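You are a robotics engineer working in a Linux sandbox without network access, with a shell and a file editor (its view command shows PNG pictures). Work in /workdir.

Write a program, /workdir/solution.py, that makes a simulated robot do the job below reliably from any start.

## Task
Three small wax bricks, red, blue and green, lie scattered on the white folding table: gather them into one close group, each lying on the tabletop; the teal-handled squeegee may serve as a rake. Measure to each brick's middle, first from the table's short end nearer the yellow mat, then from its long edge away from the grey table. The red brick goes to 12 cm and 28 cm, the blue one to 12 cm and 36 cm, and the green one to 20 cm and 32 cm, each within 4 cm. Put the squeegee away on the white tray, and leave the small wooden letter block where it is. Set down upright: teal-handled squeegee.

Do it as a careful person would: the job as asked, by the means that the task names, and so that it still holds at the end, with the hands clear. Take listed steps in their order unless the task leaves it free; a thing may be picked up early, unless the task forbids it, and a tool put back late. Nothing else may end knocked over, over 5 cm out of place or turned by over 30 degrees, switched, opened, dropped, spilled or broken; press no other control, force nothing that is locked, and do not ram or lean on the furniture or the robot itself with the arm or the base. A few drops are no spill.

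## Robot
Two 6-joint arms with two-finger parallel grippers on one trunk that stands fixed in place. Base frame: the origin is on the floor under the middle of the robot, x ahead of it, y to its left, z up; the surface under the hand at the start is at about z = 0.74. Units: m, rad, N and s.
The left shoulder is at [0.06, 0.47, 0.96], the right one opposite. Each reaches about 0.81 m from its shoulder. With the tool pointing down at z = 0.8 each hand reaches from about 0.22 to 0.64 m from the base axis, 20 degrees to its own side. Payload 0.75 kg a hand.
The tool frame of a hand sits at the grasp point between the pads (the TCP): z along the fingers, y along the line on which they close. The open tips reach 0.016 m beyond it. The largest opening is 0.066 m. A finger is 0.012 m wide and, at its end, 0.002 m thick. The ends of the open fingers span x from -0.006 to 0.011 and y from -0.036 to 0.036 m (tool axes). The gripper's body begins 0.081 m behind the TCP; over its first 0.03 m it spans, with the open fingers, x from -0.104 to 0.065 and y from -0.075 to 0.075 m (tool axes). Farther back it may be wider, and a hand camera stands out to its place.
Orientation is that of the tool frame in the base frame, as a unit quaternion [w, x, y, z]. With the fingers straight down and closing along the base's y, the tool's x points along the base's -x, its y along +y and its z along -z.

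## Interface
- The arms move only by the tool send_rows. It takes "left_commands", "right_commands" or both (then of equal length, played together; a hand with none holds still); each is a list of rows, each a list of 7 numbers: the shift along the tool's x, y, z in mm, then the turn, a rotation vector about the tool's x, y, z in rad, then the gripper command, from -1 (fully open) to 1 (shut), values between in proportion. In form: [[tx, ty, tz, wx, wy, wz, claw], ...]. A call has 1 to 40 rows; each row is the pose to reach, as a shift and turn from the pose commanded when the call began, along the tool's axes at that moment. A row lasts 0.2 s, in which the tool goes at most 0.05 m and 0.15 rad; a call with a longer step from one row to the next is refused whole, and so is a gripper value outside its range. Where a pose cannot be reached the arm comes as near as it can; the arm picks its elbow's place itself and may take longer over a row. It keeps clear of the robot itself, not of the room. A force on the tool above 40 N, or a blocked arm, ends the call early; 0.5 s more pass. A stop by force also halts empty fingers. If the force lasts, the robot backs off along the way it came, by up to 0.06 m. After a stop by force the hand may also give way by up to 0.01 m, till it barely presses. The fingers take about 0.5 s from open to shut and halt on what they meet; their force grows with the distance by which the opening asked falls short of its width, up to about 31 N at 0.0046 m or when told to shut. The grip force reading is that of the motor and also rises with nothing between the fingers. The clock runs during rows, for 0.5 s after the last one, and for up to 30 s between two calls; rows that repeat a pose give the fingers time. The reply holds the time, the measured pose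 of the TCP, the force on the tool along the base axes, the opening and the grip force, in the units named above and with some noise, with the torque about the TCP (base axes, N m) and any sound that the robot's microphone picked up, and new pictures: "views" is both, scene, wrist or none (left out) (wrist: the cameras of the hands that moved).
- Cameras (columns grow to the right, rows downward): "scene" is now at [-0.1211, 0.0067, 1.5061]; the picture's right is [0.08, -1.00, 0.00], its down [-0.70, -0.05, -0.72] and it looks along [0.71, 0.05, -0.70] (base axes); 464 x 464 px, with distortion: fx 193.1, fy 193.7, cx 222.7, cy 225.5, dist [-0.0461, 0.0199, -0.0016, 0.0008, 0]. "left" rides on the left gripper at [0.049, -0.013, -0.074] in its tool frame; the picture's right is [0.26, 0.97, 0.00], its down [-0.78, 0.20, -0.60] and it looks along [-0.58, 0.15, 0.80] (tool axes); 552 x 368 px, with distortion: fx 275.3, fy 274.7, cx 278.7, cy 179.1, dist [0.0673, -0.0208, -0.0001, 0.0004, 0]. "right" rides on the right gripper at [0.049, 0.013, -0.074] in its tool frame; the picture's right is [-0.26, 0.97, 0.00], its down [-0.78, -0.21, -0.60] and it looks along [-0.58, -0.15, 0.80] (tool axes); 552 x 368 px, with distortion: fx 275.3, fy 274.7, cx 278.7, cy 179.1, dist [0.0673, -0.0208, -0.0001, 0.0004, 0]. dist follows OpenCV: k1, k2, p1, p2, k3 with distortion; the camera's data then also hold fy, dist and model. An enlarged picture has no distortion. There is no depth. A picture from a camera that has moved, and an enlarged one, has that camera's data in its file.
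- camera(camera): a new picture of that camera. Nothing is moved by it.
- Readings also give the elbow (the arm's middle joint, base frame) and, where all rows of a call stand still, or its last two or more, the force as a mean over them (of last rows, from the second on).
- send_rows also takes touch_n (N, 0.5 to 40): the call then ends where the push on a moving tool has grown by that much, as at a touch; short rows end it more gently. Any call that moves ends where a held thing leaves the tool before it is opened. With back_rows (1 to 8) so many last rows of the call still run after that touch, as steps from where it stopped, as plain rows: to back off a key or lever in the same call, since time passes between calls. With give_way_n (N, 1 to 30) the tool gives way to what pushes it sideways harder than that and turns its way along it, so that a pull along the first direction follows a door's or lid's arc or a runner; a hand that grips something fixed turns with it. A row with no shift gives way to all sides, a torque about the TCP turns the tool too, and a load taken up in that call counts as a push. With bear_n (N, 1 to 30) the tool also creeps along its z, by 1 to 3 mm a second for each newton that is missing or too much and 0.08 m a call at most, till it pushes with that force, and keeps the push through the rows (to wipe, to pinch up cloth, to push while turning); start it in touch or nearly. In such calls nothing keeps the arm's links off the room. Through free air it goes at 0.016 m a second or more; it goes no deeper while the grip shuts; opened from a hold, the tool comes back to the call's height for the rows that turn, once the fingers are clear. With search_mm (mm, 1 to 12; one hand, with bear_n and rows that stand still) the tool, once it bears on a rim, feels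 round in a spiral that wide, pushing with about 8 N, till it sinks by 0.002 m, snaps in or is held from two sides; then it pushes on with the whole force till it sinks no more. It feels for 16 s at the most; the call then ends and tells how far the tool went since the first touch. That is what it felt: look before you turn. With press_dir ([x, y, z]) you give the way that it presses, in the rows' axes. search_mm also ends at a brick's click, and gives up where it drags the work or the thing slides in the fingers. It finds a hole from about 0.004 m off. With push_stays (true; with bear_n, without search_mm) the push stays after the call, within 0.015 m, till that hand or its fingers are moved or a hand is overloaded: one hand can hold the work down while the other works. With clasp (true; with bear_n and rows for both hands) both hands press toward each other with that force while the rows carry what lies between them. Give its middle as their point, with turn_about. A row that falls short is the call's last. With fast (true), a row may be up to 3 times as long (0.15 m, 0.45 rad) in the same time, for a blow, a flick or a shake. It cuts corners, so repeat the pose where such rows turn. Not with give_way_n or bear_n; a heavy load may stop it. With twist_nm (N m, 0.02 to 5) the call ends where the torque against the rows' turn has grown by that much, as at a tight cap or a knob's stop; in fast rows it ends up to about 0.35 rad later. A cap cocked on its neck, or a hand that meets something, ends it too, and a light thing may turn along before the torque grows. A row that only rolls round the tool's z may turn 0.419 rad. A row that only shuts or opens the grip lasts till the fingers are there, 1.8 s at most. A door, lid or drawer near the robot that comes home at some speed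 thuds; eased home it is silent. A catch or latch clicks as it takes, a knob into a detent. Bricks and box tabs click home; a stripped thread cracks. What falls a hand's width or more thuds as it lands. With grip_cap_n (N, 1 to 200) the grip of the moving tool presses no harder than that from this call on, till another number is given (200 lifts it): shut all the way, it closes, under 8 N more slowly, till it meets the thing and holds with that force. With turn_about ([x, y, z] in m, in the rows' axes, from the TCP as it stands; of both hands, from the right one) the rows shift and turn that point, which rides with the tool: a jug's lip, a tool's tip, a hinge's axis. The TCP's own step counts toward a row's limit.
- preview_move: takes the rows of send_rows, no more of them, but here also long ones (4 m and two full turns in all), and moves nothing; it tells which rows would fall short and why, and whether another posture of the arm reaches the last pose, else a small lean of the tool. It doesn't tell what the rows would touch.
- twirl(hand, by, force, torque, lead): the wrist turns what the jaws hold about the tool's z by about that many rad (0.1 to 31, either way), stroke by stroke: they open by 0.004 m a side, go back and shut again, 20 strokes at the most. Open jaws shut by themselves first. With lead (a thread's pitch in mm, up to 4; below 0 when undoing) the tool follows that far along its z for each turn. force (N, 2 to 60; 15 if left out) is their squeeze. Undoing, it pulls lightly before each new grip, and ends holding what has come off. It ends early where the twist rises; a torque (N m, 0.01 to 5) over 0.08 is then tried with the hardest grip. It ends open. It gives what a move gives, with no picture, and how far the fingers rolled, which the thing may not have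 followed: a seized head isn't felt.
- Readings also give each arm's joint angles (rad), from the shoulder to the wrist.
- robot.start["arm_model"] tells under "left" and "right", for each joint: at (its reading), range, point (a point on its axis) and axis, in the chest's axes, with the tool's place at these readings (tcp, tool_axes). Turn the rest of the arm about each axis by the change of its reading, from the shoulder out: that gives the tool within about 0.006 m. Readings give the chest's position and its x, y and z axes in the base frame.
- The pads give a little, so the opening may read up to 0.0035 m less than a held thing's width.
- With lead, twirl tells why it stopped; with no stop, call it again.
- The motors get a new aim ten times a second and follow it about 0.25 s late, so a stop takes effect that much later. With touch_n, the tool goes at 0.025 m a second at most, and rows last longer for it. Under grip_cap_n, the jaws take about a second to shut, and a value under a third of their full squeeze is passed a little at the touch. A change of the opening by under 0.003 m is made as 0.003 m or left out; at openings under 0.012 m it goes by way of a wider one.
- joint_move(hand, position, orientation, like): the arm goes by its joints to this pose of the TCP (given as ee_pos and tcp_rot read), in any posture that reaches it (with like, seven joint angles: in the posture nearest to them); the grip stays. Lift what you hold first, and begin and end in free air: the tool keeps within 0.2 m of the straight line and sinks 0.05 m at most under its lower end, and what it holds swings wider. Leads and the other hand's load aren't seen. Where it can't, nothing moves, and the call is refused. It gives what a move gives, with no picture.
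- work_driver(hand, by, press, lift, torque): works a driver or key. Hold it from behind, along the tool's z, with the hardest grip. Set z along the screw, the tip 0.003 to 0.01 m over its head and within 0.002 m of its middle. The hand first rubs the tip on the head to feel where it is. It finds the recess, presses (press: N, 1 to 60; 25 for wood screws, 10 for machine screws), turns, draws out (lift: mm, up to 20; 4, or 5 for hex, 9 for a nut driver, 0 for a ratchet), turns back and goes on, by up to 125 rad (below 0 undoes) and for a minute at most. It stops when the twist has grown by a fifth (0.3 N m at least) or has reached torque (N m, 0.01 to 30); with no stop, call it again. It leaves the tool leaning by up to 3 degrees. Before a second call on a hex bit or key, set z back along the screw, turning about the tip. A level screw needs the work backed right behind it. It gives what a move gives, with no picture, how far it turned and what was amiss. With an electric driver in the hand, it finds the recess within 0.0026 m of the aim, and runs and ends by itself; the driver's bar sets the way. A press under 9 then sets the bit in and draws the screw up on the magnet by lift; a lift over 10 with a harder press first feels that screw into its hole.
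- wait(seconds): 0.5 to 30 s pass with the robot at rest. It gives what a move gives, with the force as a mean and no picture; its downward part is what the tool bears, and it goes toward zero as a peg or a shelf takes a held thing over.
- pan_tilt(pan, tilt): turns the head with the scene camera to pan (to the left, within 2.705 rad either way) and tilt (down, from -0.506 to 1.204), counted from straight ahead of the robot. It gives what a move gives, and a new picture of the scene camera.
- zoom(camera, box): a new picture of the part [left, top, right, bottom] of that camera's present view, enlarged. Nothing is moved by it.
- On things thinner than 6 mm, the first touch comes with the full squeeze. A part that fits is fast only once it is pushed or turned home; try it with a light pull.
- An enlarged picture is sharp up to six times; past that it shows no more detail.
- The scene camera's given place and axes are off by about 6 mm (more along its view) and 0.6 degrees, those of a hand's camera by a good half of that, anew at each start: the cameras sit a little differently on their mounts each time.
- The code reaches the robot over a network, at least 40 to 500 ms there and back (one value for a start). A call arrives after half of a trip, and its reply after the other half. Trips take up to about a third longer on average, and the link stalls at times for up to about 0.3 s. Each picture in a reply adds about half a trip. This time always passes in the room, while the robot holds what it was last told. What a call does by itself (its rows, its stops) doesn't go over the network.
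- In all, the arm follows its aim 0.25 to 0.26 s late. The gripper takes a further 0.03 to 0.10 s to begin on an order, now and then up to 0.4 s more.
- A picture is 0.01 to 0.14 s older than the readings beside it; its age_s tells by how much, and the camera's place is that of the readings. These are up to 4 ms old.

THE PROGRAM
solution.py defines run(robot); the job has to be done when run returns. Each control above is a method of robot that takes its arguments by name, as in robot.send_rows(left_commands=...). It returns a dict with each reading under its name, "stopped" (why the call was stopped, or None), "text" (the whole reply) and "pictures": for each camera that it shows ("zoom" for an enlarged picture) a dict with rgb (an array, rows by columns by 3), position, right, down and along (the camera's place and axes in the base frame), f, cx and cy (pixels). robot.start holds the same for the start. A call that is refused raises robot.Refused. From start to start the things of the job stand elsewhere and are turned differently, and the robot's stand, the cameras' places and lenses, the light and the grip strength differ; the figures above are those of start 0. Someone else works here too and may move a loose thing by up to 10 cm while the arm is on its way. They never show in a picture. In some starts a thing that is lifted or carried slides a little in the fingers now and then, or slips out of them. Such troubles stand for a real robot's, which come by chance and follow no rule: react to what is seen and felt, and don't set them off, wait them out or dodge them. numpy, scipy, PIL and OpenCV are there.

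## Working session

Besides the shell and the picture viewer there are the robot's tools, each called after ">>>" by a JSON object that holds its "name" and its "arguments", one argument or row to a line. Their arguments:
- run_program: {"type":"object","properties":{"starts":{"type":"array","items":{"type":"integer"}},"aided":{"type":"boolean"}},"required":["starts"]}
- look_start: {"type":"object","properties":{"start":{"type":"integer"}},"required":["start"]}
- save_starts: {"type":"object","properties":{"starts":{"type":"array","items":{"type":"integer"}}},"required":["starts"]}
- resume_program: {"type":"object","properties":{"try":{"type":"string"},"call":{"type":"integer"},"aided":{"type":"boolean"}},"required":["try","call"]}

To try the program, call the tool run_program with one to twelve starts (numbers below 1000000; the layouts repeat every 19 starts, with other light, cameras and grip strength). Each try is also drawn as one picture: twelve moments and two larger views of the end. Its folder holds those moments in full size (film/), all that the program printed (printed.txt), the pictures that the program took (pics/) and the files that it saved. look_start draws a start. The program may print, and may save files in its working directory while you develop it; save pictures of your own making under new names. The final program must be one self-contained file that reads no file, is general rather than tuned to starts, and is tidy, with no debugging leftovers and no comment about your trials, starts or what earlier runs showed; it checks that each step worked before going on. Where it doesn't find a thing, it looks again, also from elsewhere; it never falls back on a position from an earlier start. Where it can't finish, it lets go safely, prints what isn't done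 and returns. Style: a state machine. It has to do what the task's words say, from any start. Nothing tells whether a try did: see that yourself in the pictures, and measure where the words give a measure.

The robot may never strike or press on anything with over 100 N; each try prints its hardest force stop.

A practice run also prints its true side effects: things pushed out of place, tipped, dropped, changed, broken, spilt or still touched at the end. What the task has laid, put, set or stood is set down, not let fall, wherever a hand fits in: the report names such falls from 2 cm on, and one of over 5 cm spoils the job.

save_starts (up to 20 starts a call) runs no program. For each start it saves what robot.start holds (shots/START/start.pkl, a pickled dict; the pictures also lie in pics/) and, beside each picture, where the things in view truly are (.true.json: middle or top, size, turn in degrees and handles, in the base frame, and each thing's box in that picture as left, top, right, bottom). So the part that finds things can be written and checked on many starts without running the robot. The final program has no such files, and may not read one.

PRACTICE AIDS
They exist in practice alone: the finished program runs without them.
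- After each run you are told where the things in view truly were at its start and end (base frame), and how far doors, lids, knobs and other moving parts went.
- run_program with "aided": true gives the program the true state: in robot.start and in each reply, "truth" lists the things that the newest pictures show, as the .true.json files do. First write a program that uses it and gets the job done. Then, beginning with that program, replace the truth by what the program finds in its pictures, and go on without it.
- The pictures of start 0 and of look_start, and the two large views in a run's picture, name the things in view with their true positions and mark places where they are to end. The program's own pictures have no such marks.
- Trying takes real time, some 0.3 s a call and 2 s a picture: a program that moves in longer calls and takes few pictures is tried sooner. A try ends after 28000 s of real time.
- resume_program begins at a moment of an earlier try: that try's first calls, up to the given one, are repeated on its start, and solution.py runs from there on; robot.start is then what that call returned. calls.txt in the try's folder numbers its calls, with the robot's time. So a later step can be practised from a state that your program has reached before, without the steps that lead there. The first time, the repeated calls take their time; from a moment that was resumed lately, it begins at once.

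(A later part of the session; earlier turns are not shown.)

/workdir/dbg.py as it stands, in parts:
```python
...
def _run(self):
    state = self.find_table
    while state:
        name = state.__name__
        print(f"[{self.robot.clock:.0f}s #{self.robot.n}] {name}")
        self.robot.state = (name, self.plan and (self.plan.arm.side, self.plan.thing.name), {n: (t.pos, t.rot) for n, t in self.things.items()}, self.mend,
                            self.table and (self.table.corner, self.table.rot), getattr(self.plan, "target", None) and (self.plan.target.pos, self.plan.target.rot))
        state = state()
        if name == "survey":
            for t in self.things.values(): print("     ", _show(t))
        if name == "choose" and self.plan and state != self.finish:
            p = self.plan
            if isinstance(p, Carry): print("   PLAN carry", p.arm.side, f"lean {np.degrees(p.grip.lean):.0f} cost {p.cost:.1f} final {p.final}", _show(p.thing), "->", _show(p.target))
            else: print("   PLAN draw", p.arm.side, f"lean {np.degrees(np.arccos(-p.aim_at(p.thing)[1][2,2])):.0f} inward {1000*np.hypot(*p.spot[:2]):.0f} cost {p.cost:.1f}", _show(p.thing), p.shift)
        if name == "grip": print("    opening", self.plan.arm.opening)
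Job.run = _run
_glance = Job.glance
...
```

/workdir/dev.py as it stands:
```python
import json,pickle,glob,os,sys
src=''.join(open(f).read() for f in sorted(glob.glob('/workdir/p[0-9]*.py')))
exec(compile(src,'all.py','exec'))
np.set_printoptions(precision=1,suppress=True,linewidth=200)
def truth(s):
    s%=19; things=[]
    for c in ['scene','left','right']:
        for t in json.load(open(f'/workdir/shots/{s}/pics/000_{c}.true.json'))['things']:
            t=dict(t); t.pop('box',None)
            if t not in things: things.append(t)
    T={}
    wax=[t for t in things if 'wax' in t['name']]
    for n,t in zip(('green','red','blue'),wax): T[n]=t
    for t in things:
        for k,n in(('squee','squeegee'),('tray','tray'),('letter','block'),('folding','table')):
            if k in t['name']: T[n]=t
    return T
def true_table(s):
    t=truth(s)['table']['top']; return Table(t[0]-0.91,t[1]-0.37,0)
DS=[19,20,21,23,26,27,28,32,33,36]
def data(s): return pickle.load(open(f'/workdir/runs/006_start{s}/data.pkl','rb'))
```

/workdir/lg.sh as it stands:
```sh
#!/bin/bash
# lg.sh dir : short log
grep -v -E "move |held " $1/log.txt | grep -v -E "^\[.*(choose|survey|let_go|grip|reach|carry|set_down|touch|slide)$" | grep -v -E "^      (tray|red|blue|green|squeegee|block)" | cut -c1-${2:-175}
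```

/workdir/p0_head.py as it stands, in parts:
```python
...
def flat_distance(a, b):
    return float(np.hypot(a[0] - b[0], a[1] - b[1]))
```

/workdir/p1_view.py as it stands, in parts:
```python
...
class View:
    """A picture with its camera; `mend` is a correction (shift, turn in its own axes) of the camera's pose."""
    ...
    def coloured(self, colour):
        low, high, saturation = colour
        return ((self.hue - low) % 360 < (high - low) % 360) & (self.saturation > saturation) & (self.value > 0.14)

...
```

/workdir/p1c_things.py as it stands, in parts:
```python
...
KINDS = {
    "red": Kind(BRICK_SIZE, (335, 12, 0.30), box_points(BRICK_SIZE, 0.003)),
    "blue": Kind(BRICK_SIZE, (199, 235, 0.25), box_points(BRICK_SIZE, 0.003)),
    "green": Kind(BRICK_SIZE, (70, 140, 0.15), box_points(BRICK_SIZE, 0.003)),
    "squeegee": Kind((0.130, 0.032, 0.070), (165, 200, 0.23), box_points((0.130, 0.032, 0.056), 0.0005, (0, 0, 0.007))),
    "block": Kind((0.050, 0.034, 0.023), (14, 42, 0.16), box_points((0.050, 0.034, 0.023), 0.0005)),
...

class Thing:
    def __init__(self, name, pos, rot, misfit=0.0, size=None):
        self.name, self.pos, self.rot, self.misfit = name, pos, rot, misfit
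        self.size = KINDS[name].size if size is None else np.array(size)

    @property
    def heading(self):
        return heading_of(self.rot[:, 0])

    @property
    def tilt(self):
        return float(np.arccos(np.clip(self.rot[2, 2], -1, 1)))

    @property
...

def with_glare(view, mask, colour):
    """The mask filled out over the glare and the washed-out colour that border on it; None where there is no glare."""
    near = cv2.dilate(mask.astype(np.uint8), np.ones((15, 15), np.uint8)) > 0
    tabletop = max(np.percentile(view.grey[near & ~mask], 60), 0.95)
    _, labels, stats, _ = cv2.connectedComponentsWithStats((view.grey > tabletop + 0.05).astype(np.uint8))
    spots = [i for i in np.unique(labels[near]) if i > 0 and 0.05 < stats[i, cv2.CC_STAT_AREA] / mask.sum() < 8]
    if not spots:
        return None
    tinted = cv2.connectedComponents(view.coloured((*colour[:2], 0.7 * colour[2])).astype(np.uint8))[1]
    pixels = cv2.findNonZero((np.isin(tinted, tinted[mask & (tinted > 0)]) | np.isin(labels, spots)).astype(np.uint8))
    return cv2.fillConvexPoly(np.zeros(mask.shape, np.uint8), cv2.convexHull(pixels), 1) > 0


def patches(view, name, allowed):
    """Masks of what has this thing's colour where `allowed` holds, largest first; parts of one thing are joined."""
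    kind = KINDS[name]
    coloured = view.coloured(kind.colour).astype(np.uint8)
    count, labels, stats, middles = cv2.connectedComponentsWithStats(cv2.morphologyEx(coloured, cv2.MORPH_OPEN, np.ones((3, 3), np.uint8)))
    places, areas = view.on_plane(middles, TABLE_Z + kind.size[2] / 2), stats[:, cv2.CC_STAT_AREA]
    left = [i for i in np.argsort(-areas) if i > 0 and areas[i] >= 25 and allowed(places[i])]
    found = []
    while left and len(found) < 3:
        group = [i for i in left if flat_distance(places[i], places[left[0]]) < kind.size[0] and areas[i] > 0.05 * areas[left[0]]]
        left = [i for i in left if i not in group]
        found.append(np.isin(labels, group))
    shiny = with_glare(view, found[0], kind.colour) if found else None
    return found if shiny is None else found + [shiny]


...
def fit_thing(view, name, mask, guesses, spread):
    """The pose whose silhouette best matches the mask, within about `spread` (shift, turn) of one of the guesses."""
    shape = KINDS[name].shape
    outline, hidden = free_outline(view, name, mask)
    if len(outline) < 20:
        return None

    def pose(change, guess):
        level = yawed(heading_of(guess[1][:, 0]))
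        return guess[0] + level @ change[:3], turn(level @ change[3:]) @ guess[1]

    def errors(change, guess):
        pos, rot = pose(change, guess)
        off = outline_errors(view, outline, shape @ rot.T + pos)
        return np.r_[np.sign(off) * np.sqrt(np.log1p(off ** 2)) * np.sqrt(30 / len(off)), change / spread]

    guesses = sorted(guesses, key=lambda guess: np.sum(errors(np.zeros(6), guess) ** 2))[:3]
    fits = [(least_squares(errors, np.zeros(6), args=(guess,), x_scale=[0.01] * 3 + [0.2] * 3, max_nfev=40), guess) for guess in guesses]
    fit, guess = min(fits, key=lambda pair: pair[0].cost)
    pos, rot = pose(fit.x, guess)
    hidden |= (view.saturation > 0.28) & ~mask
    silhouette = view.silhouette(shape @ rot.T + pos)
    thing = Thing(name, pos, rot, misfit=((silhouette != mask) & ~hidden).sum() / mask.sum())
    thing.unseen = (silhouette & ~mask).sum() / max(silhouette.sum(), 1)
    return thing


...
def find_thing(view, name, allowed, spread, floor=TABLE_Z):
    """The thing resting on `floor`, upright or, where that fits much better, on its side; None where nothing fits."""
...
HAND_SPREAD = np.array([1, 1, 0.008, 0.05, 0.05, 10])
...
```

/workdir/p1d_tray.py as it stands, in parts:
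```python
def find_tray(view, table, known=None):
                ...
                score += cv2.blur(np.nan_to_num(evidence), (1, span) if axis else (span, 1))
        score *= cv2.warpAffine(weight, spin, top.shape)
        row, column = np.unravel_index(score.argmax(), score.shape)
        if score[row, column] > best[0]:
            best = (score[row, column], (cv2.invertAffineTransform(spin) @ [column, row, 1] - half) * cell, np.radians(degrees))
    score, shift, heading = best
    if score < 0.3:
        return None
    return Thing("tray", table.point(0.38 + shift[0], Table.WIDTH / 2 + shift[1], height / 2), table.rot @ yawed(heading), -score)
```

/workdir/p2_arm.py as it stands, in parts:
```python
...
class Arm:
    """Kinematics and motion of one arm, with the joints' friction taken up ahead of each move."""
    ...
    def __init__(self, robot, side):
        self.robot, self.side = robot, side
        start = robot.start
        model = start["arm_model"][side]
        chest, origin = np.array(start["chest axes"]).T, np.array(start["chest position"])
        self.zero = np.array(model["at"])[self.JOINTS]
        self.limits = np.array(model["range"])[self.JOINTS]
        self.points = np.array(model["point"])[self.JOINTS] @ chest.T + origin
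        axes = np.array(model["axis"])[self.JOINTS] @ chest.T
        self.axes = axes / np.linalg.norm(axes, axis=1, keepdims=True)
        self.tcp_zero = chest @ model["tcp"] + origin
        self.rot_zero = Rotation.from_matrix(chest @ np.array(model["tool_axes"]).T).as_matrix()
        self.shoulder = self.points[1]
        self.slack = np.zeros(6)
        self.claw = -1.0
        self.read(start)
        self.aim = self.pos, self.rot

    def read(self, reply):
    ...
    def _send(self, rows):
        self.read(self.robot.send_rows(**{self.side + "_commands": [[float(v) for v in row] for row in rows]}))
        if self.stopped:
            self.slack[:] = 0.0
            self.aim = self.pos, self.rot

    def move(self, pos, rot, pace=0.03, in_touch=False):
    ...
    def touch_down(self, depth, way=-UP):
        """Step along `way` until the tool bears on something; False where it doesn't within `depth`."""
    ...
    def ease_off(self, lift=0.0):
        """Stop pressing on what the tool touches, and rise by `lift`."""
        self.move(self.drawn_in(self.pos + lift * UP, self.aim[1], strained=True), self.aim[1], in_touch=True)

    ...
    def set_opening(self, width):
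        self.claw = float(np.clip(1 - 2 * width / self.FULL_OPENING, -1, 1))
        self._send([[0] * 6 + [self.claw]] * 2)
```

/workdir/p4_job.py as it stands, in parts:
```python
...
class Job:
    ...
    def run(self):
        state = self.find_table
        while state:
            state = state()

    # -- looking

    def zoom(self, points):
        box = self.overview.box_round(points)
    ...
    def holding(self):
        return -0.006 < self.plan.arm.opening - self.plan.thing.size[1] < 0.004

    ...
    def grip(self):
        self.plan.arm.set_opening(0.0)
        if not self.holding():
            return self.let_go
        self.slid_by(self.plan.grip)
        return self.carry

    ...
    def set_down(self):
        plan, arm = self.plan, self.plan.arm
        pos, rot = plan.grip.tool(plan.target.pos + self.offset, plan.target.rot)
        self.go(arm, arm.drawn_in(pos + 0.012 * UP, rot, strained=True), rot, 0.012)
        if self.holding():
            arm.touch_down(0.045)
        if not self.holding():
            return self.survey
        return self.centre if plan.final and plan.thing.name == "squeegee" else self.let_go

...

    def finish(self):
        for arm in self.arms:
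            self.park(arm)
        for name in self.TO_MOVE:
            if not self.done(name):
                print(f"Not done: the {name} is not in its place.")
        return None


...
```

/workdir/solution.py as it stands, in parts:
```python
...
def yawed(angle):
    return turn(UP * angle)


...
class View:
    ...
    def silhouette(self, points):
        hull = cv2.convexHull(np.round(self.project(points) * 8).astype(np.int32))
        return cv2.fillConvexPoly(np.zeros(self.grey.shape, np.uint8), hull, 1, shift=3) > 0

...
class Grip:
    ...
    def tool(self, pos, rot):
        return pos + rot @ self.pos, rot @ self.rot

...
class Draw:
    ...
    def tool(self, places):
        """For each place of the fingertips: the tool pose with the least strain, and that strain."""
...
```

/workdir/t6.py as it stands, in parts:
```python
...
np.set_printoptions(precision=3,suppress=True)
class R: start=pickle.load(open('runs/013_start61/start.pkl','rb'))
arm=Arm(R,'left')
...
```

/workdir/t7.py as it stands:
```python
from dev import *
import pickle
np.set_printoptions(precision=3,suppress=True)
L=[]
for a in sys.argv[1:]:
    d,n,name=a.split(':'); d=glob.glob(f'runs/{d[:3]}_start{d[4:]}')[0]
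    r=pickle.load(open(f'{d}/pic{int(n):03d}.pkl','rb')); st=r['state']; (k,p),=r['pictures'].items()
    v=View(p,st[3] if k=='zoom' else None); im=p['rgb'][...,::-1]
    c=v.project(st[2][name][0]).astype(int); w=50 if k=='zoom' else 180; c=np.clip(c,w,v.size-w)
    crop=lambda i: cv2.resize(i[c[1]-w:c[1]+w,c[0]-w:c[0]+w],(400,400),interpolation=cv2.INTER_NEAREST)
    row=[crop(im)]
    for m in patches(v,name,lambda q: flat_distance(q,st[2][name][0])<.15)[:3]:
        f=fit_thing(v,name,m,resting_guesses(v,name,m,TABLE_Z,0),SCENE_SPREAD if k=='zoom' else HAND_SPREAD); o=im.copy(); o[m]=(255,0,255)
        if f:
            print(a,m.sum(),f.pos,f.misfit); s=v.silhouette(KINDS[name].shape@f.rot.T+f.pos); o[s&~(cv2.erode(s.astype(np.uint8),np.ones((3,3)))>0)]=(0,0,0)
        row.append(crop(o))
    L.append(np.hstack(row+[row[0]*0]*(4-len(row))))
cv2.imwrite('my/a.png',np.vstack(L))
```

View /workdir/my/a.png

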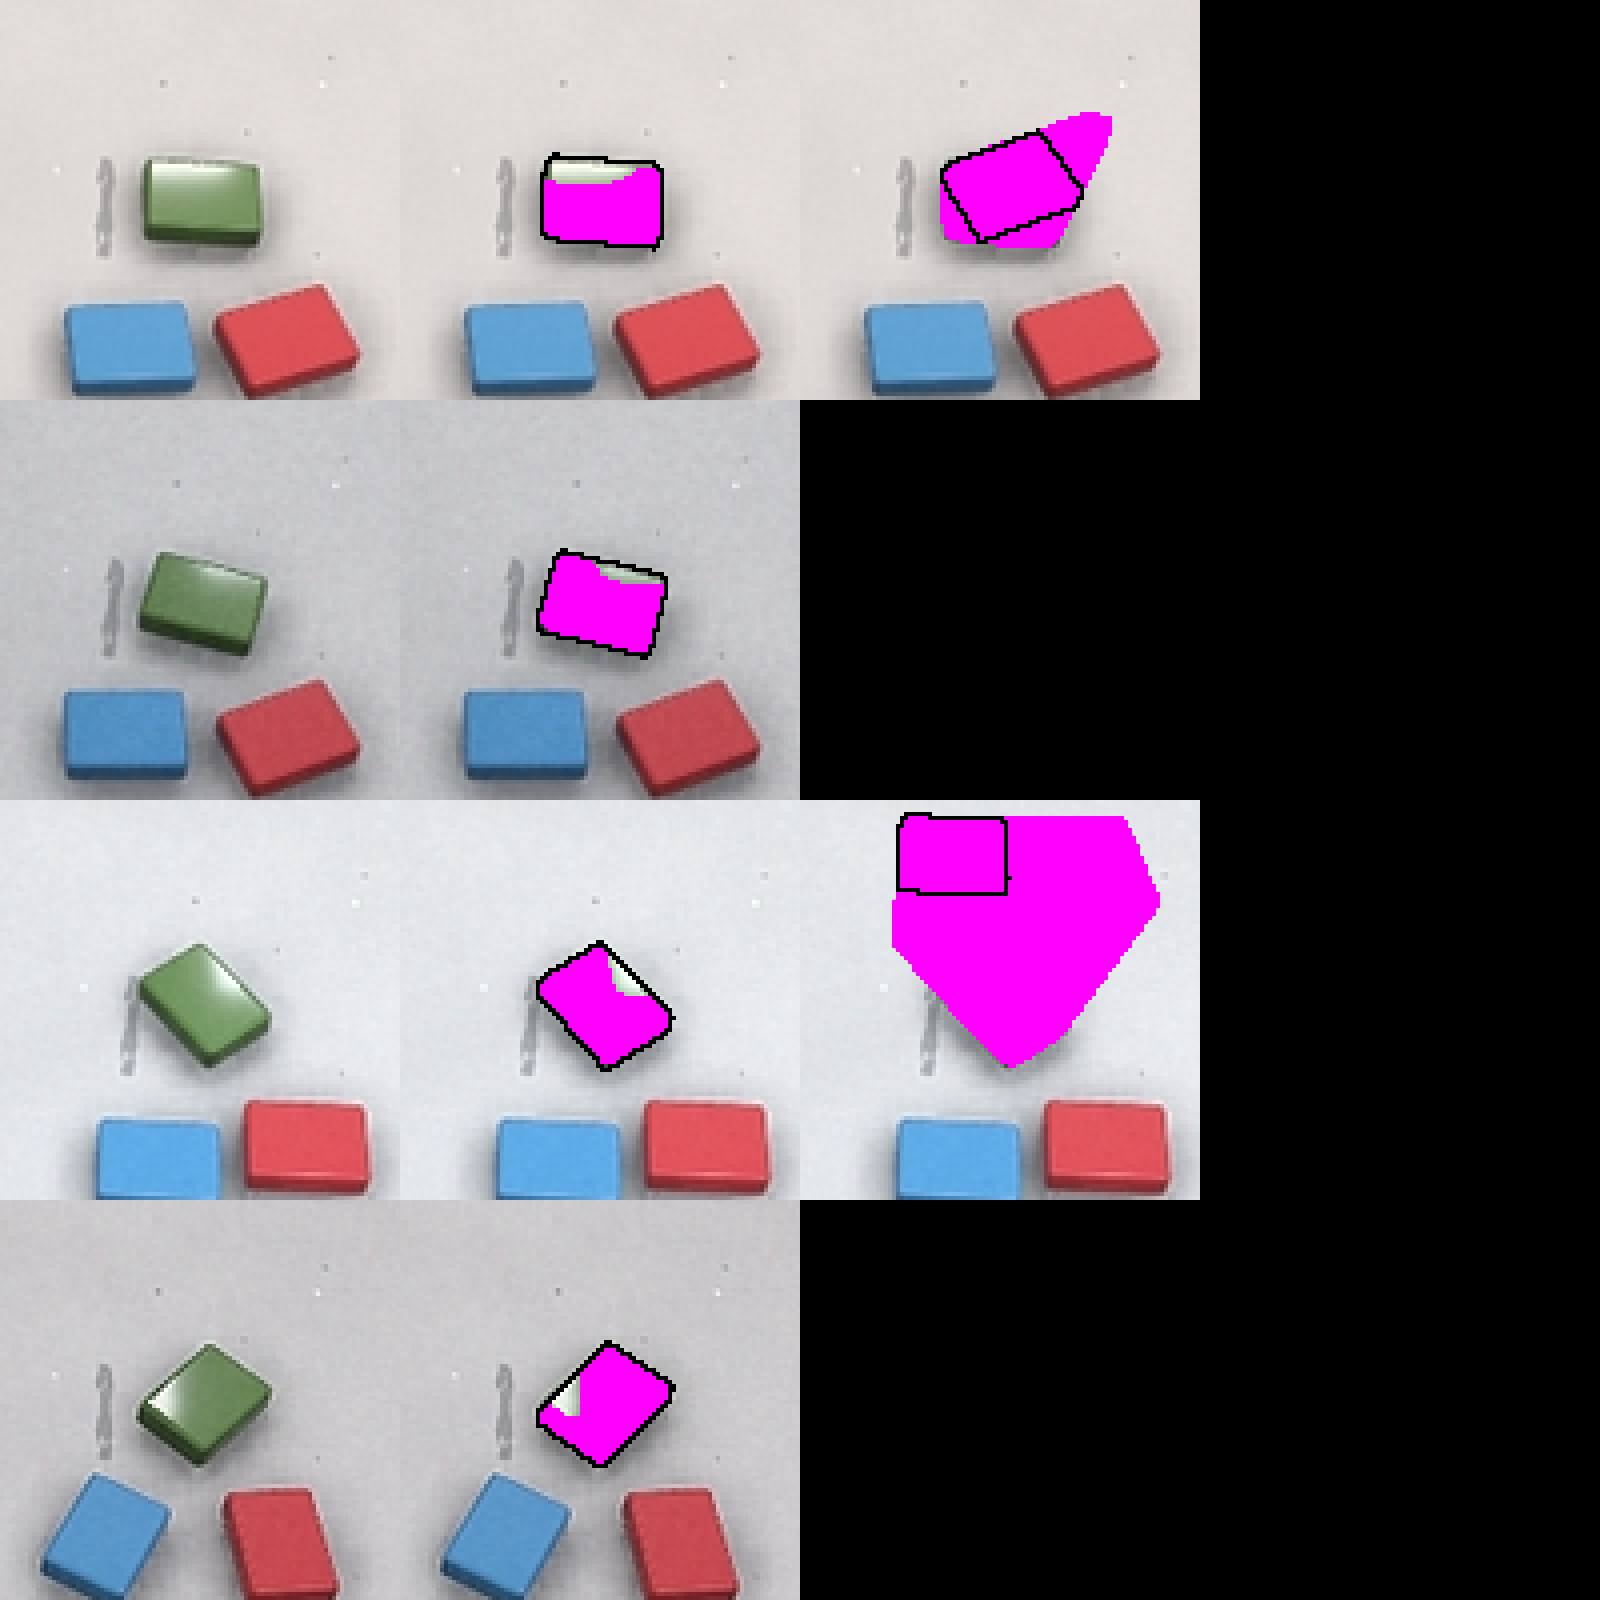

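```bash
cd /workdir && python3 - <<'EOF'
s=open('p1c_things.py').read()
old=s[s.index('def with_glare'):s.index('def patches')]
new='''def filled_out(view, mask, colour):
    """The mask filled out to the washed-out colour that borders on it, and also over glare; each only where it adds to it."""
    tinted = cv2.connectedComponents(view.coloured((*colour[:2], 0.55 * colour[2])).astype(np.uint8))[1]
    tinted = np.isin(tinted, tinted[mask])
    _, labels, stats, _ = cv2.connectedComponentsWithStats((view.grey > 1.06).astype(np.uint8))
    beside = np.unique(labels[cv2.dilate(mask.astype(np.uint8), np.ones((15, 15), np.uint8)) > 0])
    glare = np.isin(labels, [i for i in beside if i > 0 and 0.05 < stats[i, cv2.CC_STAT_AREA] / mask.sum() < 8])
    for pixels in (tinted, tinted | glare):
        hull = cv2.convexHull(cv2.findNonZero(pixels.astype(np.uint8)))
        filled = cv2.fillConvexPoly(np.zeros(mask.shape, np.uint8), hull, 1) > 0
        if filled.sum() > 1.1 * mask.sum():
            yield filled
            mask = filled


'''
s=s.replace(old,new)
s=s.replace('''    shiny = with_glare(view, found[0], kind.colour) if found else None
    return found if shiny is None else found + [shiny]
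''','''    return found and found + list(filled_out(view, found[0], kind.colour))
''')
open('p1c_things.py','w').write(s)
EOF
time OMP_NUM_THREADS=1 python3 t8.py 013 014;  python3 t7.py 014_70:274:green 014_74:194:green 013_57:208:green 014_72:186:green
```

```text
red 148 none 0 err [3.991 6.2   8.396 8.764] mis [0.041 0.057 0.078 0.082]
blue 148 none 0 err [ 4.119  7.098 10.081 10.216] mis [0.059 0.076 0.083 0.089]
green 148 none 0 err [ 3.859  7.372 10.241 10.268] mis [0.045 0.087 0.156 0.157]
squeegee 128 none 0 err [4.22  7.109 8.952 8.978] mis [0.063 0.097 0.116 0.118]
014_70:274:green 464 [ 0.379 -0.167  0.749] 0.44612068965517243
014_70:274:green 635 [ 0.377 -0.167  0.749] 0.06614173228346457
014_74:194:green 510 [ 0.376 -0.103  0.749] 0.29411764705882354
014_74:194:green 635 [ 0.375 -0.103  0.749] 0.05196850393700787
013_57:208:green 514 [ 0.386 -0.096  0.749] 0.2801556420233463
013_57:208:green 640 [ 0.386 -0.097  0.749] 0.0296875
014_72:186:green 265 [ 0.369 -0.135  0.749] 0.08679245283018867
014_72:186:green 562 [ 0.399 -0.14   0.749] 0.0498220640569395
real	0m24.248s
user	0m46.697s
sys	0m0.794s
```

View /workdir/my/a.png

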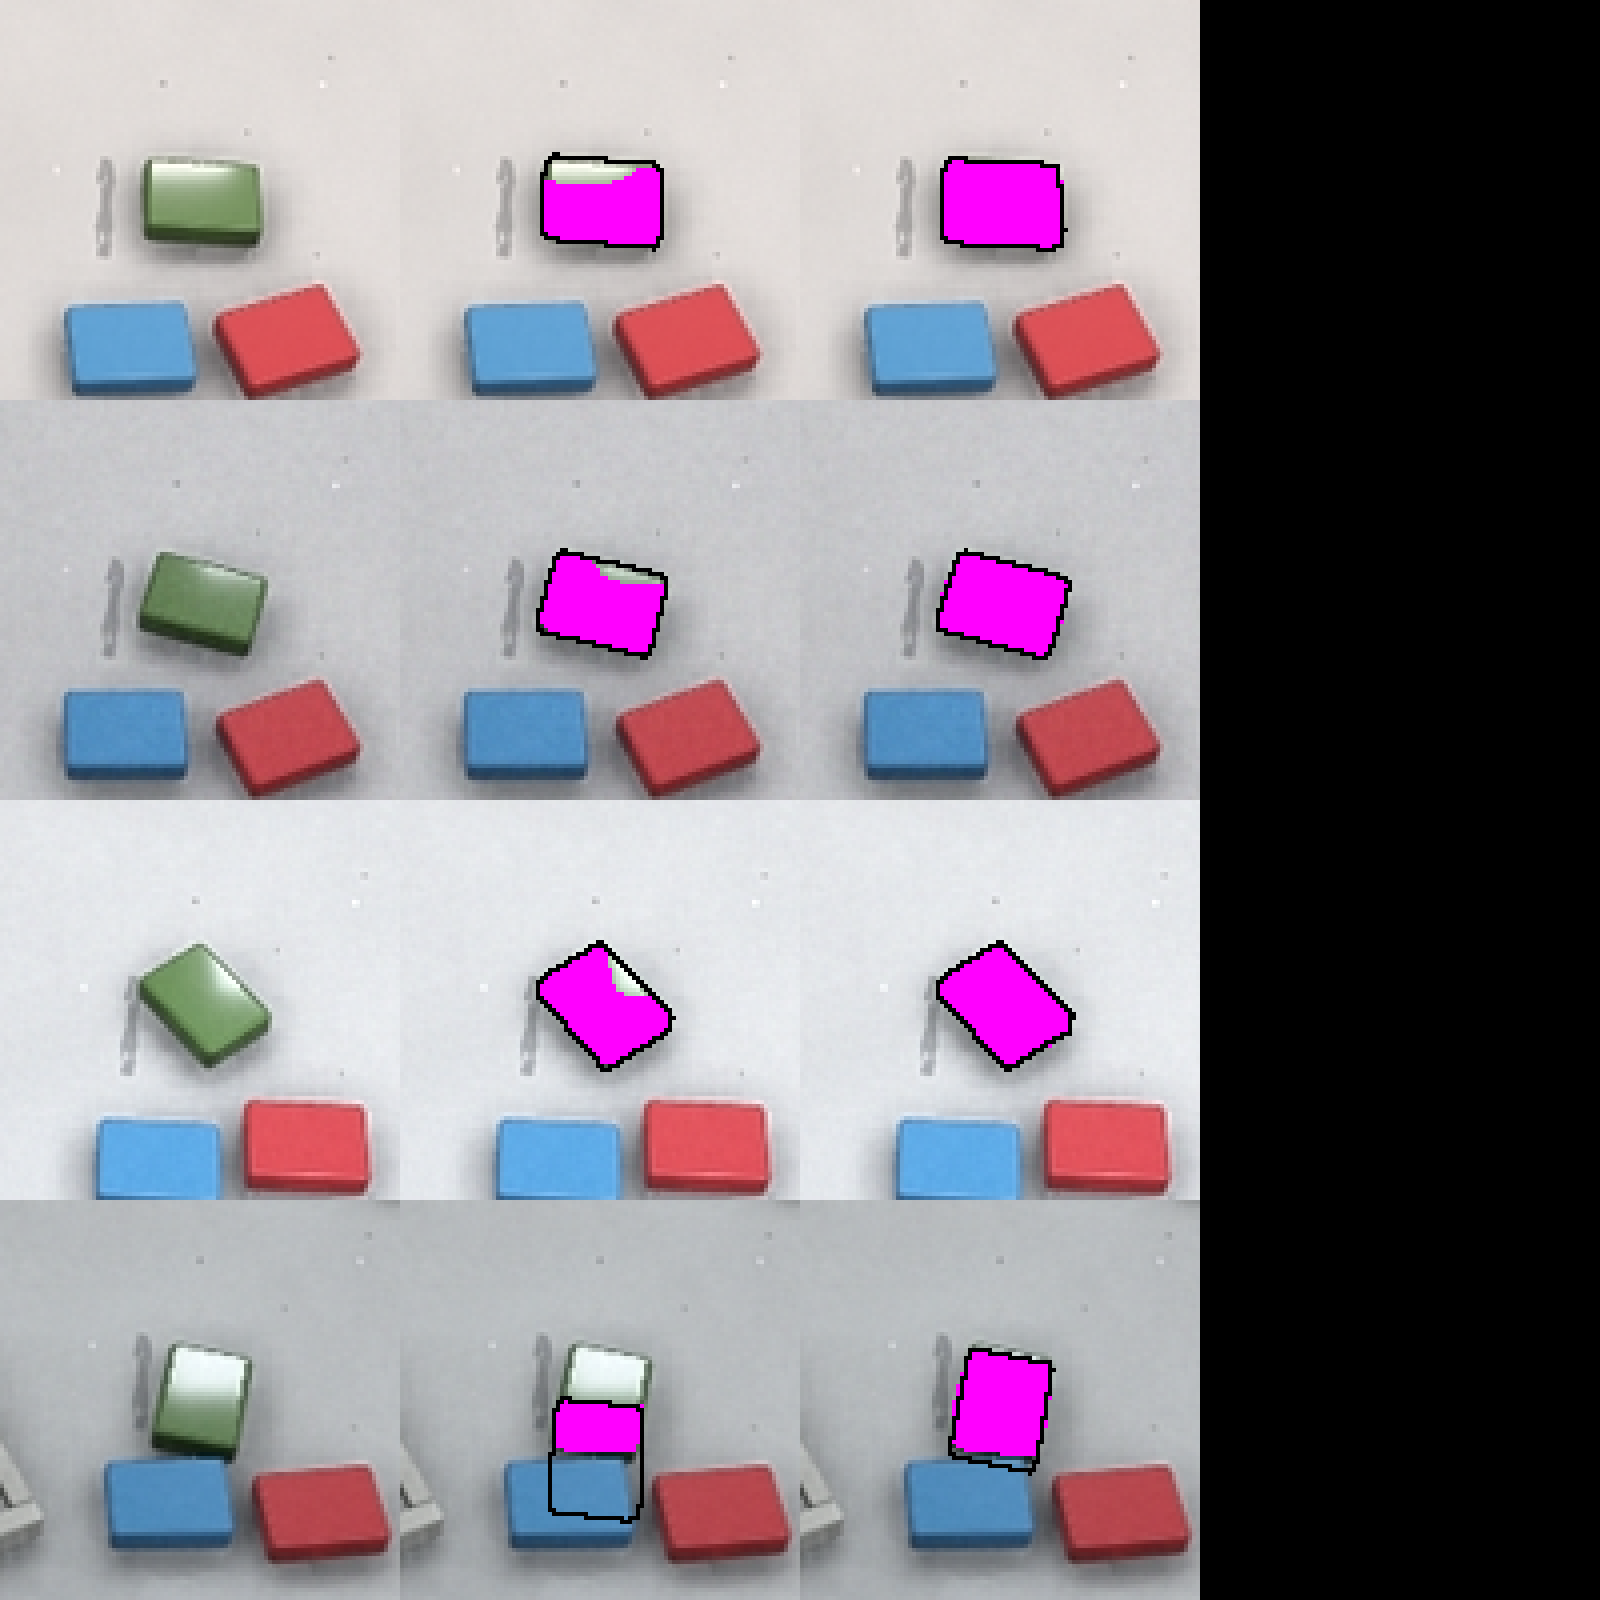

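```bash
cd /workdir && cat > t9.py <<'EOF'
import dev
from dev import *
import pickle
from multiprocessing import Pool
np.set_printoptions(precision=1,suppress=True)
G=find_thing.__globals__
def one(f):
    r=pickle.load(open(f,'rb')); st=r.get('state')
    if not st or st[0] not in('reach','touch') or 'zoom' in r['pictures'] or len(st)<5: return []
    (k,p),=r['pictures'].items(); v=View(p); n=st[1][1]; pos=st[2][n][0]
    al=lambda q: flat_distance(q,pos)<0.12; floor=pos[2]-KINDS[n].size[2]/2
    a=find_thing(v,n,al,HAND_SPREAD,floor)
    keep=G['filled_out']; G['filled_out']=lambda *a: []
    b=find_thing(v,n,al,HAND_SPREAD,floor); G['filled_out']=keep
    if a is None or b is None: return [(f,n,None,a and a.misfit,b and b.misfit)]
    return [(f,n,(a.pos-b.pos)*1000,round(a.misfit,3),round(b.misfit,3),round(a.unseen,2),round(b.unseen,2))]
if __name__=='__main__':
    fs=sorted(sum((glob.glob(f'runs/{a}_start*/pic*.pkl') for a in sys.argv[1:]),[]))
    with Pool(os.cpu_count()) as p: R=sum(p.map(one,fs,chunksize=8),[])
    print(len(R))
    for r in R:
        if r[2] is None or np.abs(r[2]).max()>1.0 or r[3]>0.12: print(r)
EOF
time OMP_NUM_THREADS=1 python3 t9.py 012 013 014
```

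```text
294
('runs/014_start67/pic013.pkl', 'red', array([-1.8, -0.1,  3. ]), np.float64(0.025), np.float64(0.072), np.float64(0.02), np.float64(0.07))
('runs/014_start70/pic046.pkl', 'blue', array([-1.6,  0.7,  2.5]), np.float64(0.019), np.float64(0.079), np.float64(0.02), np.float64(0.07))
('runs/014_start73/pic090.pkl', 'blue', array([-2.7,  1.4,  4.3]), np.float64(0.02), np.float64(0.131), np.float64(0.02), np.float64(0.12))
('runs/014_start73/pic092.pkl', 'blue', array([-1.8,  0.7,  2.3]), np.float64(0.022), np.float64(0.085), np.float64(0.02), np.float64(0.08))
('runs/014_start74/pic034.pkl', 'blue', array([-3.8,  0.5,  5.1]), np.float64(0.025), np.float64(0.078), np.float64(0.03), np.float64(0.07))
('runs/014_start75/pic052.pkl', 'blue', array([-2.8,  1.7,  4.1]), np.float64(0.03), np.float64(0.092), np.float64(0.03), np.float64(0.08))
real	0m14.944s
user	0m27.978s
sys	0m1.199s
```

```bash
cd /workdir && python3 - <<'EOF'
s=open('p1c_things.py').read()
s=s.replace('''class Thing:
    def __init__(self, name, pos, rot, misfit=0.0, size=None):
        self.name, self.pos, self.rot, self.misfit = name, pos, rot, misfit
''','''class Thing:
    """A thing's pose. From a picture, also the shares of its silhouette that disagree with it and that don't show."""

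    def __init__(self, name, pos, rot, misfit=0.0, unseen=0.0, size=None):
        self.name, self.pos, self.rot, self.misfit, self.unseen = name, pos, rot, misfit, unseen
''')
s=s.replace('''    thing = Thing(name, pos, rot, misfit=((silhouette != mask) & ~hidden).sum() / mask.sum())
    thing.unseen = (silhouette & ~mask).sum() / max(silhouette.sum(), 1)
    return thing
''','''    return Thing(name, pos, rot, misfit=((silhouette != mask) & ~hidden).sum() / mask.sum(),
                 unseen=(silhouette & ~mask).sum() / max(silhouette.sum(), 1))
''')
open('p1c_things.py','w').write(s)
s=open('p1d_tray.py').read()
s=s.replace("table.rot @ yawed(heading), -score)","table.rot @ yawed(heading))")
open('p1d_tray.py','w').write(s)
s=open('p2_arm.py').read()
s=s.replace('''        self.read(self.robot.send_rows(**{self.side + "_commands": [[float(v) for v in row] for row in rows]}))
''','''        try:
            self.read(self.robot.send_rows(**{self.side + "_commands": [[float(v) for v in row] for row in rows]}))
        except self.robot.Refused:
            self.stopped = "refused"
''')
open('p2_arm.py','w').write(s)
s=open('p4_job.py').read()
s=s.replace('''        while state:
            state = state()
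''','''        while state:
            try:
                state = state()
            except self.robot.Refused:
                state = self.give_up
''')
s=s.replace('''        if self.holding():
            arm.touch_down(0.045)
        if not self.holding():
            return self.survey
        return self.centre if''','''        landed = self.holding() and arm.touch_down(0.045)
        if not self.holding():
            return self.survey
        if not landed:
            return self.put_down_here
        return self.centre if''')
s=s.replace('''    def finish(self):
''','''    def give_up(self):
        if isinstance(self.plan, Carry) and self.holding():
            self.plan.arm.touch_down(0.15)
            self.plan.arm.ease_off()
            self.plan.arm.set_opening(Arm.FULL_OPENING)
        return self.finish

    def finish(self):
''')
open('p4_job.py','w').write(s)
s=open('dbg.py').read()
s=s.replace('''        if name == "grip": print("    opening", self.plan.arm.opening)
''','''        if name == "grip": print("    opening", self.plan.arm.opening); self.zpick = self.plan.arm.pos[2] - self.plan.thing.pos[2]
        if name == "set_down":
            p = self.plan; print(f"    LAND {p.thing.name} {state.__name__} {1000 * (p.arm.pos[2] - p.grip.tool(p.target.pos + self.offset, p.target.rot)[0][2]):.1f} {1000 * (p.arm.pos[2] - p.target.pos[2] - self.zpick):.1f}")
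''')
open('dbg.py','w').write(s)
import pickle
st=pickle.load(open('runs/013_start61/start.pkl','rb'))
open('resume61.py','w').write('''
_ARM = %r
_run0 = run
def run(robot):
    print("start keys", "arm_model" in robot.start)
    for k, v in _ARM.items(): robot.start.setdefault(k, v)
    _run0(robot)
''' % {k:st[k] for k in ('arm_model','chest axes','chest position')})
EOF
DEBUG=1 ./build.sh; cat resume61.py >> solution.py; ./lg.sh runs/013_start61 | head -20; sed -n 35,50p runs/013_start61/calls.txt | cut -c1-120
```

```text
1346 solution.py
[0s #0] find_table
   PLAN carry right lean 15 cost 0.2 final True red [ 0.526 -0.147  0.749] hd 77 tilt 0.0 mis 0.00 -> red [0.394 0.017 0.749] hd 90 tilt 0.0 mis 0.00
    #11 sight red [ 0.528 -0.153  0.748] hd 78 tilt 1.3 mis 0.01 off [ 1.293 -5.995 -0.772] up [0.326 1.275]
    #13 sight red [ 0.529 -0.154  0.748] hd 78 tilt 0.7 mis 0.02 off [ 1.776 -0.714 -0.036] up [0.642 0.348]
    opening 0.043
   PLAN draw left lean 42 cost 4.9 blue [0.677 0.169 0.749] hd 21 tilt 0.0 mis 0.15 [-0.284 -0.065  0.   ]
    #39 sight blue [0.681 0.163 0.749] hd 23 tilt 1.9 mis 0.02 off [ 3.551 -5.942 -0.253] up [0.324 1.917]
    #41 sight None 
   PLAN draw left lean 56 cost 10.0 blue [0.736 0.137 0.749] hd 23 tilt 0.0 mis 0.14 [-0.342 -0.033  0.   ]
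   PLAN draw left lean 56 cost 11.2 blue [0.736 0.137 0.749] hd 22 tilt 0.0 mis 0.14 [-0.342 -0.033  0.   ]
    #53 sight blue [0.745 0.137 0.747] hd 25 tilt 1.3 mis 0.03 off [ 9.613  0.34  -1.543] up [0.687 1.066]
    #55 sight blue [0.743 0.136 0.749] hd 26 tilt 1.3 mis 0.03 off [-2.293 -1.098  1.519] up [0.288 1.261]
   PLAN draw left lean 56 cost 11.1 blue [0.736 0.137 0.749] hd 22 tilt 0.0 mis 0.16 [-0.342 -0.033  0.   ]
    #66 sight blue [0.737 0.129 0.741] hd 24 tilt 2.4 mis 0.02 off [ 1.056 -7.582 -7.804] up [0.846 2.207]
    #68 sight blue [0.737 0.13  0.743] hd 23 tilt 2.2 mis 0.02 off [-0.092  0.479  2.215] up [0.957 1.935]
   PLAN draw left lean 56 cost 12.0 blue [0.736 0.137 0.749] hd 21 tilt 0.0 mis 0.17 [-0.342 -0.033  0.   ]
   PLAN draw left lean 56 cost 13.2 blue [0.736 0.137 0.749] hd 22 tilt 0.0 mis 0.14 [-0.342 -0.033  0.   ]
    #82 sight blue [0.745 0.137 0.747] hd 26 tilt 1.1 mis 0.03 off [ 9.233  0.113 -1.544] up [0.513 0.952]
    #84 sight blue [0.743 0.136 0.749] hd 26 tilt 1.3 mis 0.03 off [-1.594 -1.092  1.349] up [0.374 1.265]
   PLAN draw left lean 56 cost 13.2 blue [0.736 0.137 0.749] hd 23 tilt 0.0 mis 0.14 [-0.342 -0.033  0.   ]
35 51.2 s zoom
36 55.0 s send_rows
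37 57.8 s send_rows
38 58.0 s zoom
39 59.1 s camera
40 60.6 s send_rows
41 60.8 s camera
42 62.3 s send_rows
43 64.9 s send_rows
44 67.5 s send_rows
45 67.7 s zoom
46 71.5 s send_rows
47 74.0 s send_rows
48 74.2 s zoom
49 78.2 s send_rows
50 83.0 s send_rows
```

>>> {"name": "resume_program", "arguments": {
  "try": "013_start61",
  "call": 45,
  "aided": true
}}

```text
start 61: the program ran to its end; ended at 611 s after 418 calls; force stops 0; side effects: none; picture: runs/015_start61/film.png
truly, at the start (base frame, m): encaustic wax cake middle [0.595, -0.059, 0.749], turned 73.0 degrees; white folding table top [1.19, 0.1, 0.74], turned -180.0 degrees; encaustic wax cake middle [0.53, -0.153, 0.749], turned 166.0 degrees; encaustic wax cake middle [0.68, 0.16, 0.749], turned -68.0 degrees; teal-handled squeegee middle [0.393, -0.217, 0.775], turned 84.0 degrees; gesso tray middle [0.419, 0.294, 0.749], turned -144.0 degrees
truly, at the end (base frame, m): encaustic wax cake middle [0.495, 0.035, 0.749], turned 86.0 degrees; white folding table top [1.19, 0.1, 0.74], turned -180.0 degrees; encaustic wax cake middle [0.396, 0.012, 0.749], turned 179.0 degrees; encaustic wax cake middle [0.739, 0.128, 0.749], turned -67.0 degrees; teal-handled squeegee middle [0.416, 0.298, 0.787], turned 157.0 degrees; gesso tray middle [0.417, 0.295, 0.749], turned -144.0 degrees; paint jar lid middle [0.577, 0.605, 0.9], turned 114.0 degrees; paint jar middle [0.577, 0.605, 0.865], turned 114.0 degrees; paint jar lid middle [0.578, 0.605, 0.817], turned 105.0 degrees; paint jar lid middle [0.669, 0.538, 0.9], turned 114.0 degrees; paint jar middle [0.578, 0.605, 0.782], turned 105.0 degrees; paint jar middle [0.669, 0.538, 0.865], turned 114.0 degrees; paint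 jar lid middle [0.67, 0.538, 0.817], turned 105.0 degrees; paint jar middle [0.67, 0.538, 0.782], turned 105.0 degrees; paint jar lid middle [0.702, 0.652, 0.9], turned 114.0 degrees; paint jar lid middle [0.52, 0.8, 0.809], turned 160.0 degrees
start keys True
attempts {'blue': 10, 'green': 1, 'squeegee': 2} Not done: the blue is not in its place.
```

```bash
cd /workdir && grep -n "" runs/015_start61/log.txt | grep -v -E "^[0-9]+:      (tray|red|green|squeegee|block)" | sed -n '1,12p;60,125p' | cut -c1-190
```

```text
1:[0s #0] find_table
2:[69s #3] survey
6:      blue [0.736 0.137 0.749] hd 24 tilt 0.0 mis 0.07
9:[69s #4] choose
10:   PLAN draw left lean 54 inward 10 cost 10.6 blue [0.736 0.137 0.749] hd 24 tilt 0.0 mis 0.07 [-0.342 -0.026 -0.   ]
11:[69s #4] touch
12:      #5 move left [0.542 0.233 0.96 ] ok True err [-3.2  4.1  4.4] str 0.573 F [-23.1, 11.2, -5.0] op 0.0661
13:      #6 move left [0.66  0.174 0.83 ] ok True err [ 1.  -2.2 -1.4] str 0.547 F [-20.2, 10.5, 3.6] op 0.0661
14:    #8 sight blue [0.739 0.131 0.749] hd 24 tilt 2.1 mis 0.03 off [ 3.55  -6.284  0.2  ] up [0.389 2.031]
15:      #9 move left [0.693 0.154 0.807] ok True err [-1.9 -1.  -1.6] str 0.564 F [-23.3, 11.5, 5.9] op 0.0661
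16:    #10 sight blue [0.739 0.132 0.749] hd 24 tilt 2.0 mis 0.02 off [ 0.051  1.188 -0.665] up [0.478 1.904]
17:      #12 move left [0.719 0.142 0.787] ok True err [-1.9  1.1  0.2] str 0.577 F [-25.2, 11.1, 7.0] op 0.0
70:      #56 move left [0.438 0.111 0.752] ok True err [7.3 5.4 6.5] str 0.494 F [18.0, -11.4, -2.1] op 0.0
71:      #57 move left [0.389 0.106 0.753] ok True err [9.2 4.8 5.9] str 0.463 F [16.5, -11.2, -2.1] op 0.0
72:      #58 move left [0.398 0.111 0.774] ok True err [-1.   2.7 -3.5] str 0.465 F [-2.7, 1.4, -8.6] op 0.0
73:[144s #58] survey
74:      #59 move left [0.394 0.117 0.85 ] ok True err [-0.8  0.7  0.7] str 0.467 F [-0.7, 0.9, -9.6] op 0.0
75:      #60 move left [0.393 0.117 0.96 ] ok True err [-0.4  0.3 -0.5] str 0.525 F [-12.2, 13.3, -4.3] op 0.0
76:      #61 move left [0.34 0.47 1.02] ok True err [-1.5 -0.1 -0.6] str 0.382 F [12.2, -1.2, 1.7] op 0.0661
80:      blue [0.736 0.137 0.749] hd 24 tilt 0.0 mis 0.07
83:[150s #62] choose
84:   PLAN draw left lean 54 inward 10 cost 14.6 blue [0.736 0.137 0.749] hd 24 tilt 0.0 mis 0.07 [-0.342 -0.026 -0.   ]
85:[150s #62] touch
86:      #63 move left [0.542 0.233 0.96 ] ok True err [ 1.7  0.6 -2.5] str 0.573 F [-24.4, 11.3, -6.4] op 0.0661
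87:      #64 move left [0.661 0.174 0.83 ] ok True err [2.2 1.1 0.5] str 0.547 F [-22.1, 10.2, 4.5] op 0.0661
88:    #66 sight blue [0.74  0.13  0.749] hd 24 tilt 2.1 mis 0.03 off [ 3.759 -6.581  0.317] up [0.23  2.068]
89:      #67 move left [0.692 0.154 0.807] ok True err [1.1 0.9 0.4] str 0.559 F [-22.6, 10.7, 5.1] op 0.0661
90:    #68 sight blue [0.739 0.132 0.749] hd 24 tilt 2.0 mis 0.02 off [-0.363  1.657 -0.582] up [0.524 1.911]
91:      #70 move left [0.719 0.142 0.787] ok True err [-2.4  0.8 -2.4] str 0.577 F [-25.1, 11.3, 6.8] op 0.0
92:      #71 move left [0.719 0.142 0.784] ok True err [-1.2  0.7 -1.7] str 0.577 F [-24.6, 13.9, 7.8] op 0.0
93:      #72 move left [0.719 0.142 0.781] ok True err [-1.1  0.7 -2. ] str 0.578 F [-25.9, 12.2, 8.3] op 0.0
94:      #73 move left [0.719 0.142 0.778] ok True err [0.4 0.1 2.2] str 0.578 F [1.3, -1.2, 4.1] op 0.0
95:      #74 move left [0.719 0.142 0.775] ok True err [ 0.1 -0.1  2.9] str 0.578 F [-23.3, 11.4, 10.9] op 0.0
96:[166s #74] slide
97:      #75 move left [0.673 0.137 0.77 ] ok True err [-4.3  2.5 -8. ] str 0.561 F [25.2, -12.7, -11.9] op 0.0
98:      #76 move left [0.627 0.132 0.754] ok True err [4.6 4.7 7. ] str 0.550 F [23.1, -10.0, -5.8] op 0.0
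99:      #77 move left [0.582 0.126 0.753] ok True err [4.5 3.3 7.5] str 0.551 F [7.9, -2.7, -4.2] op 0.0
100:      #78 move left [0.535 0.12  0.753] ok True err [4.9 3.7 6.3] str 0.549 F [14.4, -8.1, -5.8] op 0.0
101:      #79 move left [0.487 0.115 0.752] ok True err [6.9 3.9 6.6] str 0.528 F [20.5, -12.5, -2.9] op 0.0
102:      #80 move left [0.438 0.111 0.752] ok True err [8.1 4.  6.6] str 0.494 F [18.5, -12.5, -3.3] op 0.0
103:      #81 move left [0.389 0.106 0.753] ok True err [6.9 3.3 5.8] str 0.462 F [15.7, -11.4, -2.9] op 0.0
104:      #82 move left [0.396 0.11  0.774] ok True err [-1.   2.2 -2.2] str 0.465 F [-1.5, 2.2, -9.1] op 0.0
105:[179s #82] survey
106:      #83 move left [0.392 0.115 0.852] ok True err [-1.6 -0.9  0.2] str 0.467 F [-1.5, 1.4, -9.3] op 0.0
107:      #84 move left [0.39  0.114 0.96 ] ok True err [ 1.   2.8 -4. ] str 0.525 F [-11.7, 9.9, -5.4] op 0.0
108:      #85 move left [0.34 0.47 1.02] ok True err [-2.  -0.7  0.7] str 0.382 F [13.8, 0.5, 2.8] op 0.0658
112:      blue [0.736 0.137 0.749] hd 24 tilt 0.0 mis 0.07
115:[185s #86] choose
116:   PLAN draw left lean 54 inward 10 cost 16.6 blue [0.736 0.137 0.749] hd 24 tilt 0.0 mis 0.07 [-0.342 -0.026 -0.   ]
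117:[185s #86] touch
118:      #87 move left [0.542 0.233 0.96 ] ok True err [1.5 3.9 3.6] str 0.573 F [-23.5, 11.3, -6.1] op 0.0658
119:      #88 move left [0.66  0.174 0.83 ] ok True err [ 0.  -4.1 -3.8] str 0.547 F [-22.1, 11.0, 4.2] op 0.0658
120:    #90 sight blue [0.74  0.131 0.749] hd 24 tilt 2.0 mis 0.03 off [ 3.723 -6.251  0.183] up [0.284 2.022]
121:      #91 move left [0.693 0.154 0.807] ok True err [ 0.7  0.3 -0.5] str 0.564 F [-22.0, 12.6, 5.4] op 0.0658
122:    #92 sight blue [0.739 0.132 0.749] hd 24 tilt 2.1 mis 0.03 off [-0.169  0.924 -0.216] up [0.341 2.083]
123:      #94 move left [0.719 0.142 0.788] ok True err [-0.9  0.5 -1.3] str 0.577 F [-26.2, 12.4, 7.0] op 0.0
124:      #95 move left [0.719 0.142 0.785] ok True err [-0.1  0.4 -0.8] str 0.578 F [-25.3, 11.4, 7.9] op 0.0
125:      #96 move left [0.719 0.142 0.782] ok True err [-0.4  0.6 -0.6] str 0.578 F [-26.4, 11.7, 7.7] op 0.0
126:      #97 move left [0.719 0.142 0.779] ok True err [-0.1  0.9  0. ] str 0.578 F [-27.4, 11.0, 8.5] op 0.0
127:      #98 move left [0.719 0.142 0.776] ok True err [1.  0.4 2.4] str 0.579 F [-25.0, 13.0, 8.6] op 0.0
128:      #99 move left [0.718 0.142 0.773] ok True err [ 2.9 -0.9  5.2] str 0.578 F [23.1, -10.9, 4.6] op 0.0
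129:      #100 move left [0.717 0.143 0.77 ] ok True err [ 3.9 -0.8  8.1] str 0.577 F [24.8, -12.1, 4.0] op 0.0
130:      #101 move left [0.716 0.143 0.767] ok True err [ 5.4 -1.  11.1] str 0.576 F [22.2, -10.6, 4.8] op 0.0
131:      #102 move left [0.714 0.144 0.764] ok True err [ 6.1 -1.2 14.1] str 0.575 F [24.8, -11.7, 4.6] op 0.0
132:      #103 move left [0.713 0.145 0.761] ok True err [ 7.5 -1.9 17.1] str 0.574 F [23.9, -11.2, 5.7] op 0.0
133:[206s #103] slide
134:      #104 move left [0.673 0.137 0.77 ] ok True err [-2.3  3.1 -7.3] str 0.561 F [24.7, -12.8, -11.3] op 0.0
135:      #105 move left [0.627 0.131 0.754] ok True err [4.6 5.4 6.8] str 0.551 F [23.5, -12.7, -5.2] op 0.0
136:      #106 move left [0.582 0.125 0.753] ok True err [5.  4.3 7.4] str 0.551 F [2.6, 0.6, -4.7] op 0.0
137:      #107 move left [0.536 0.119 0.753] ok True err [4.4 5.2 6.5] str 0.549 F [18.0, -11.5, -4.3] op 0.0
138:      #108 move left [0.487 0.114 0.752] ok True err [7.  5.2 6.5] str 0.528 F [18.9, -13.1, -4.8] op 0.0
139:      #109 move left [0.438 0.11  0.752] ok True err [7.3 5.8 6.4] str 0.494 F [16.6, -11.8, -3.4] op 0.0
140:      #110 move left [0.389 0.106 0.753] ok True err [7.  5.4 6. ] str 0.463 F [15.1, -12.2, -4.1] op 0.0
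141:      #111 move left [0.396 0.112 0.774] ok True err [-0.7  3.1 -0.6] str 0.464 F [-1.8, 1.5, -7.7] op 0.0
142:[219s #111] survey
143:      #112 move left [0.392 0.117 0.853] ok True err [ 0.6  0.7 -0.3] str 0.467 F [-0.9, 1.4, -9.2] op 0.0
144:      #113 move left [0.393 0.118 0.96 ] ok True err [-0.1  0.4 -1.4] str 0.524 F [-13.0, 14.9, -4.1] op 0.0
145:      #114 move left [0.34 0.47 1.02] ok True err [-0.7  1.   1.7] str 0.382 F [14.0, -0.8, 4.5] op 0.0661
```

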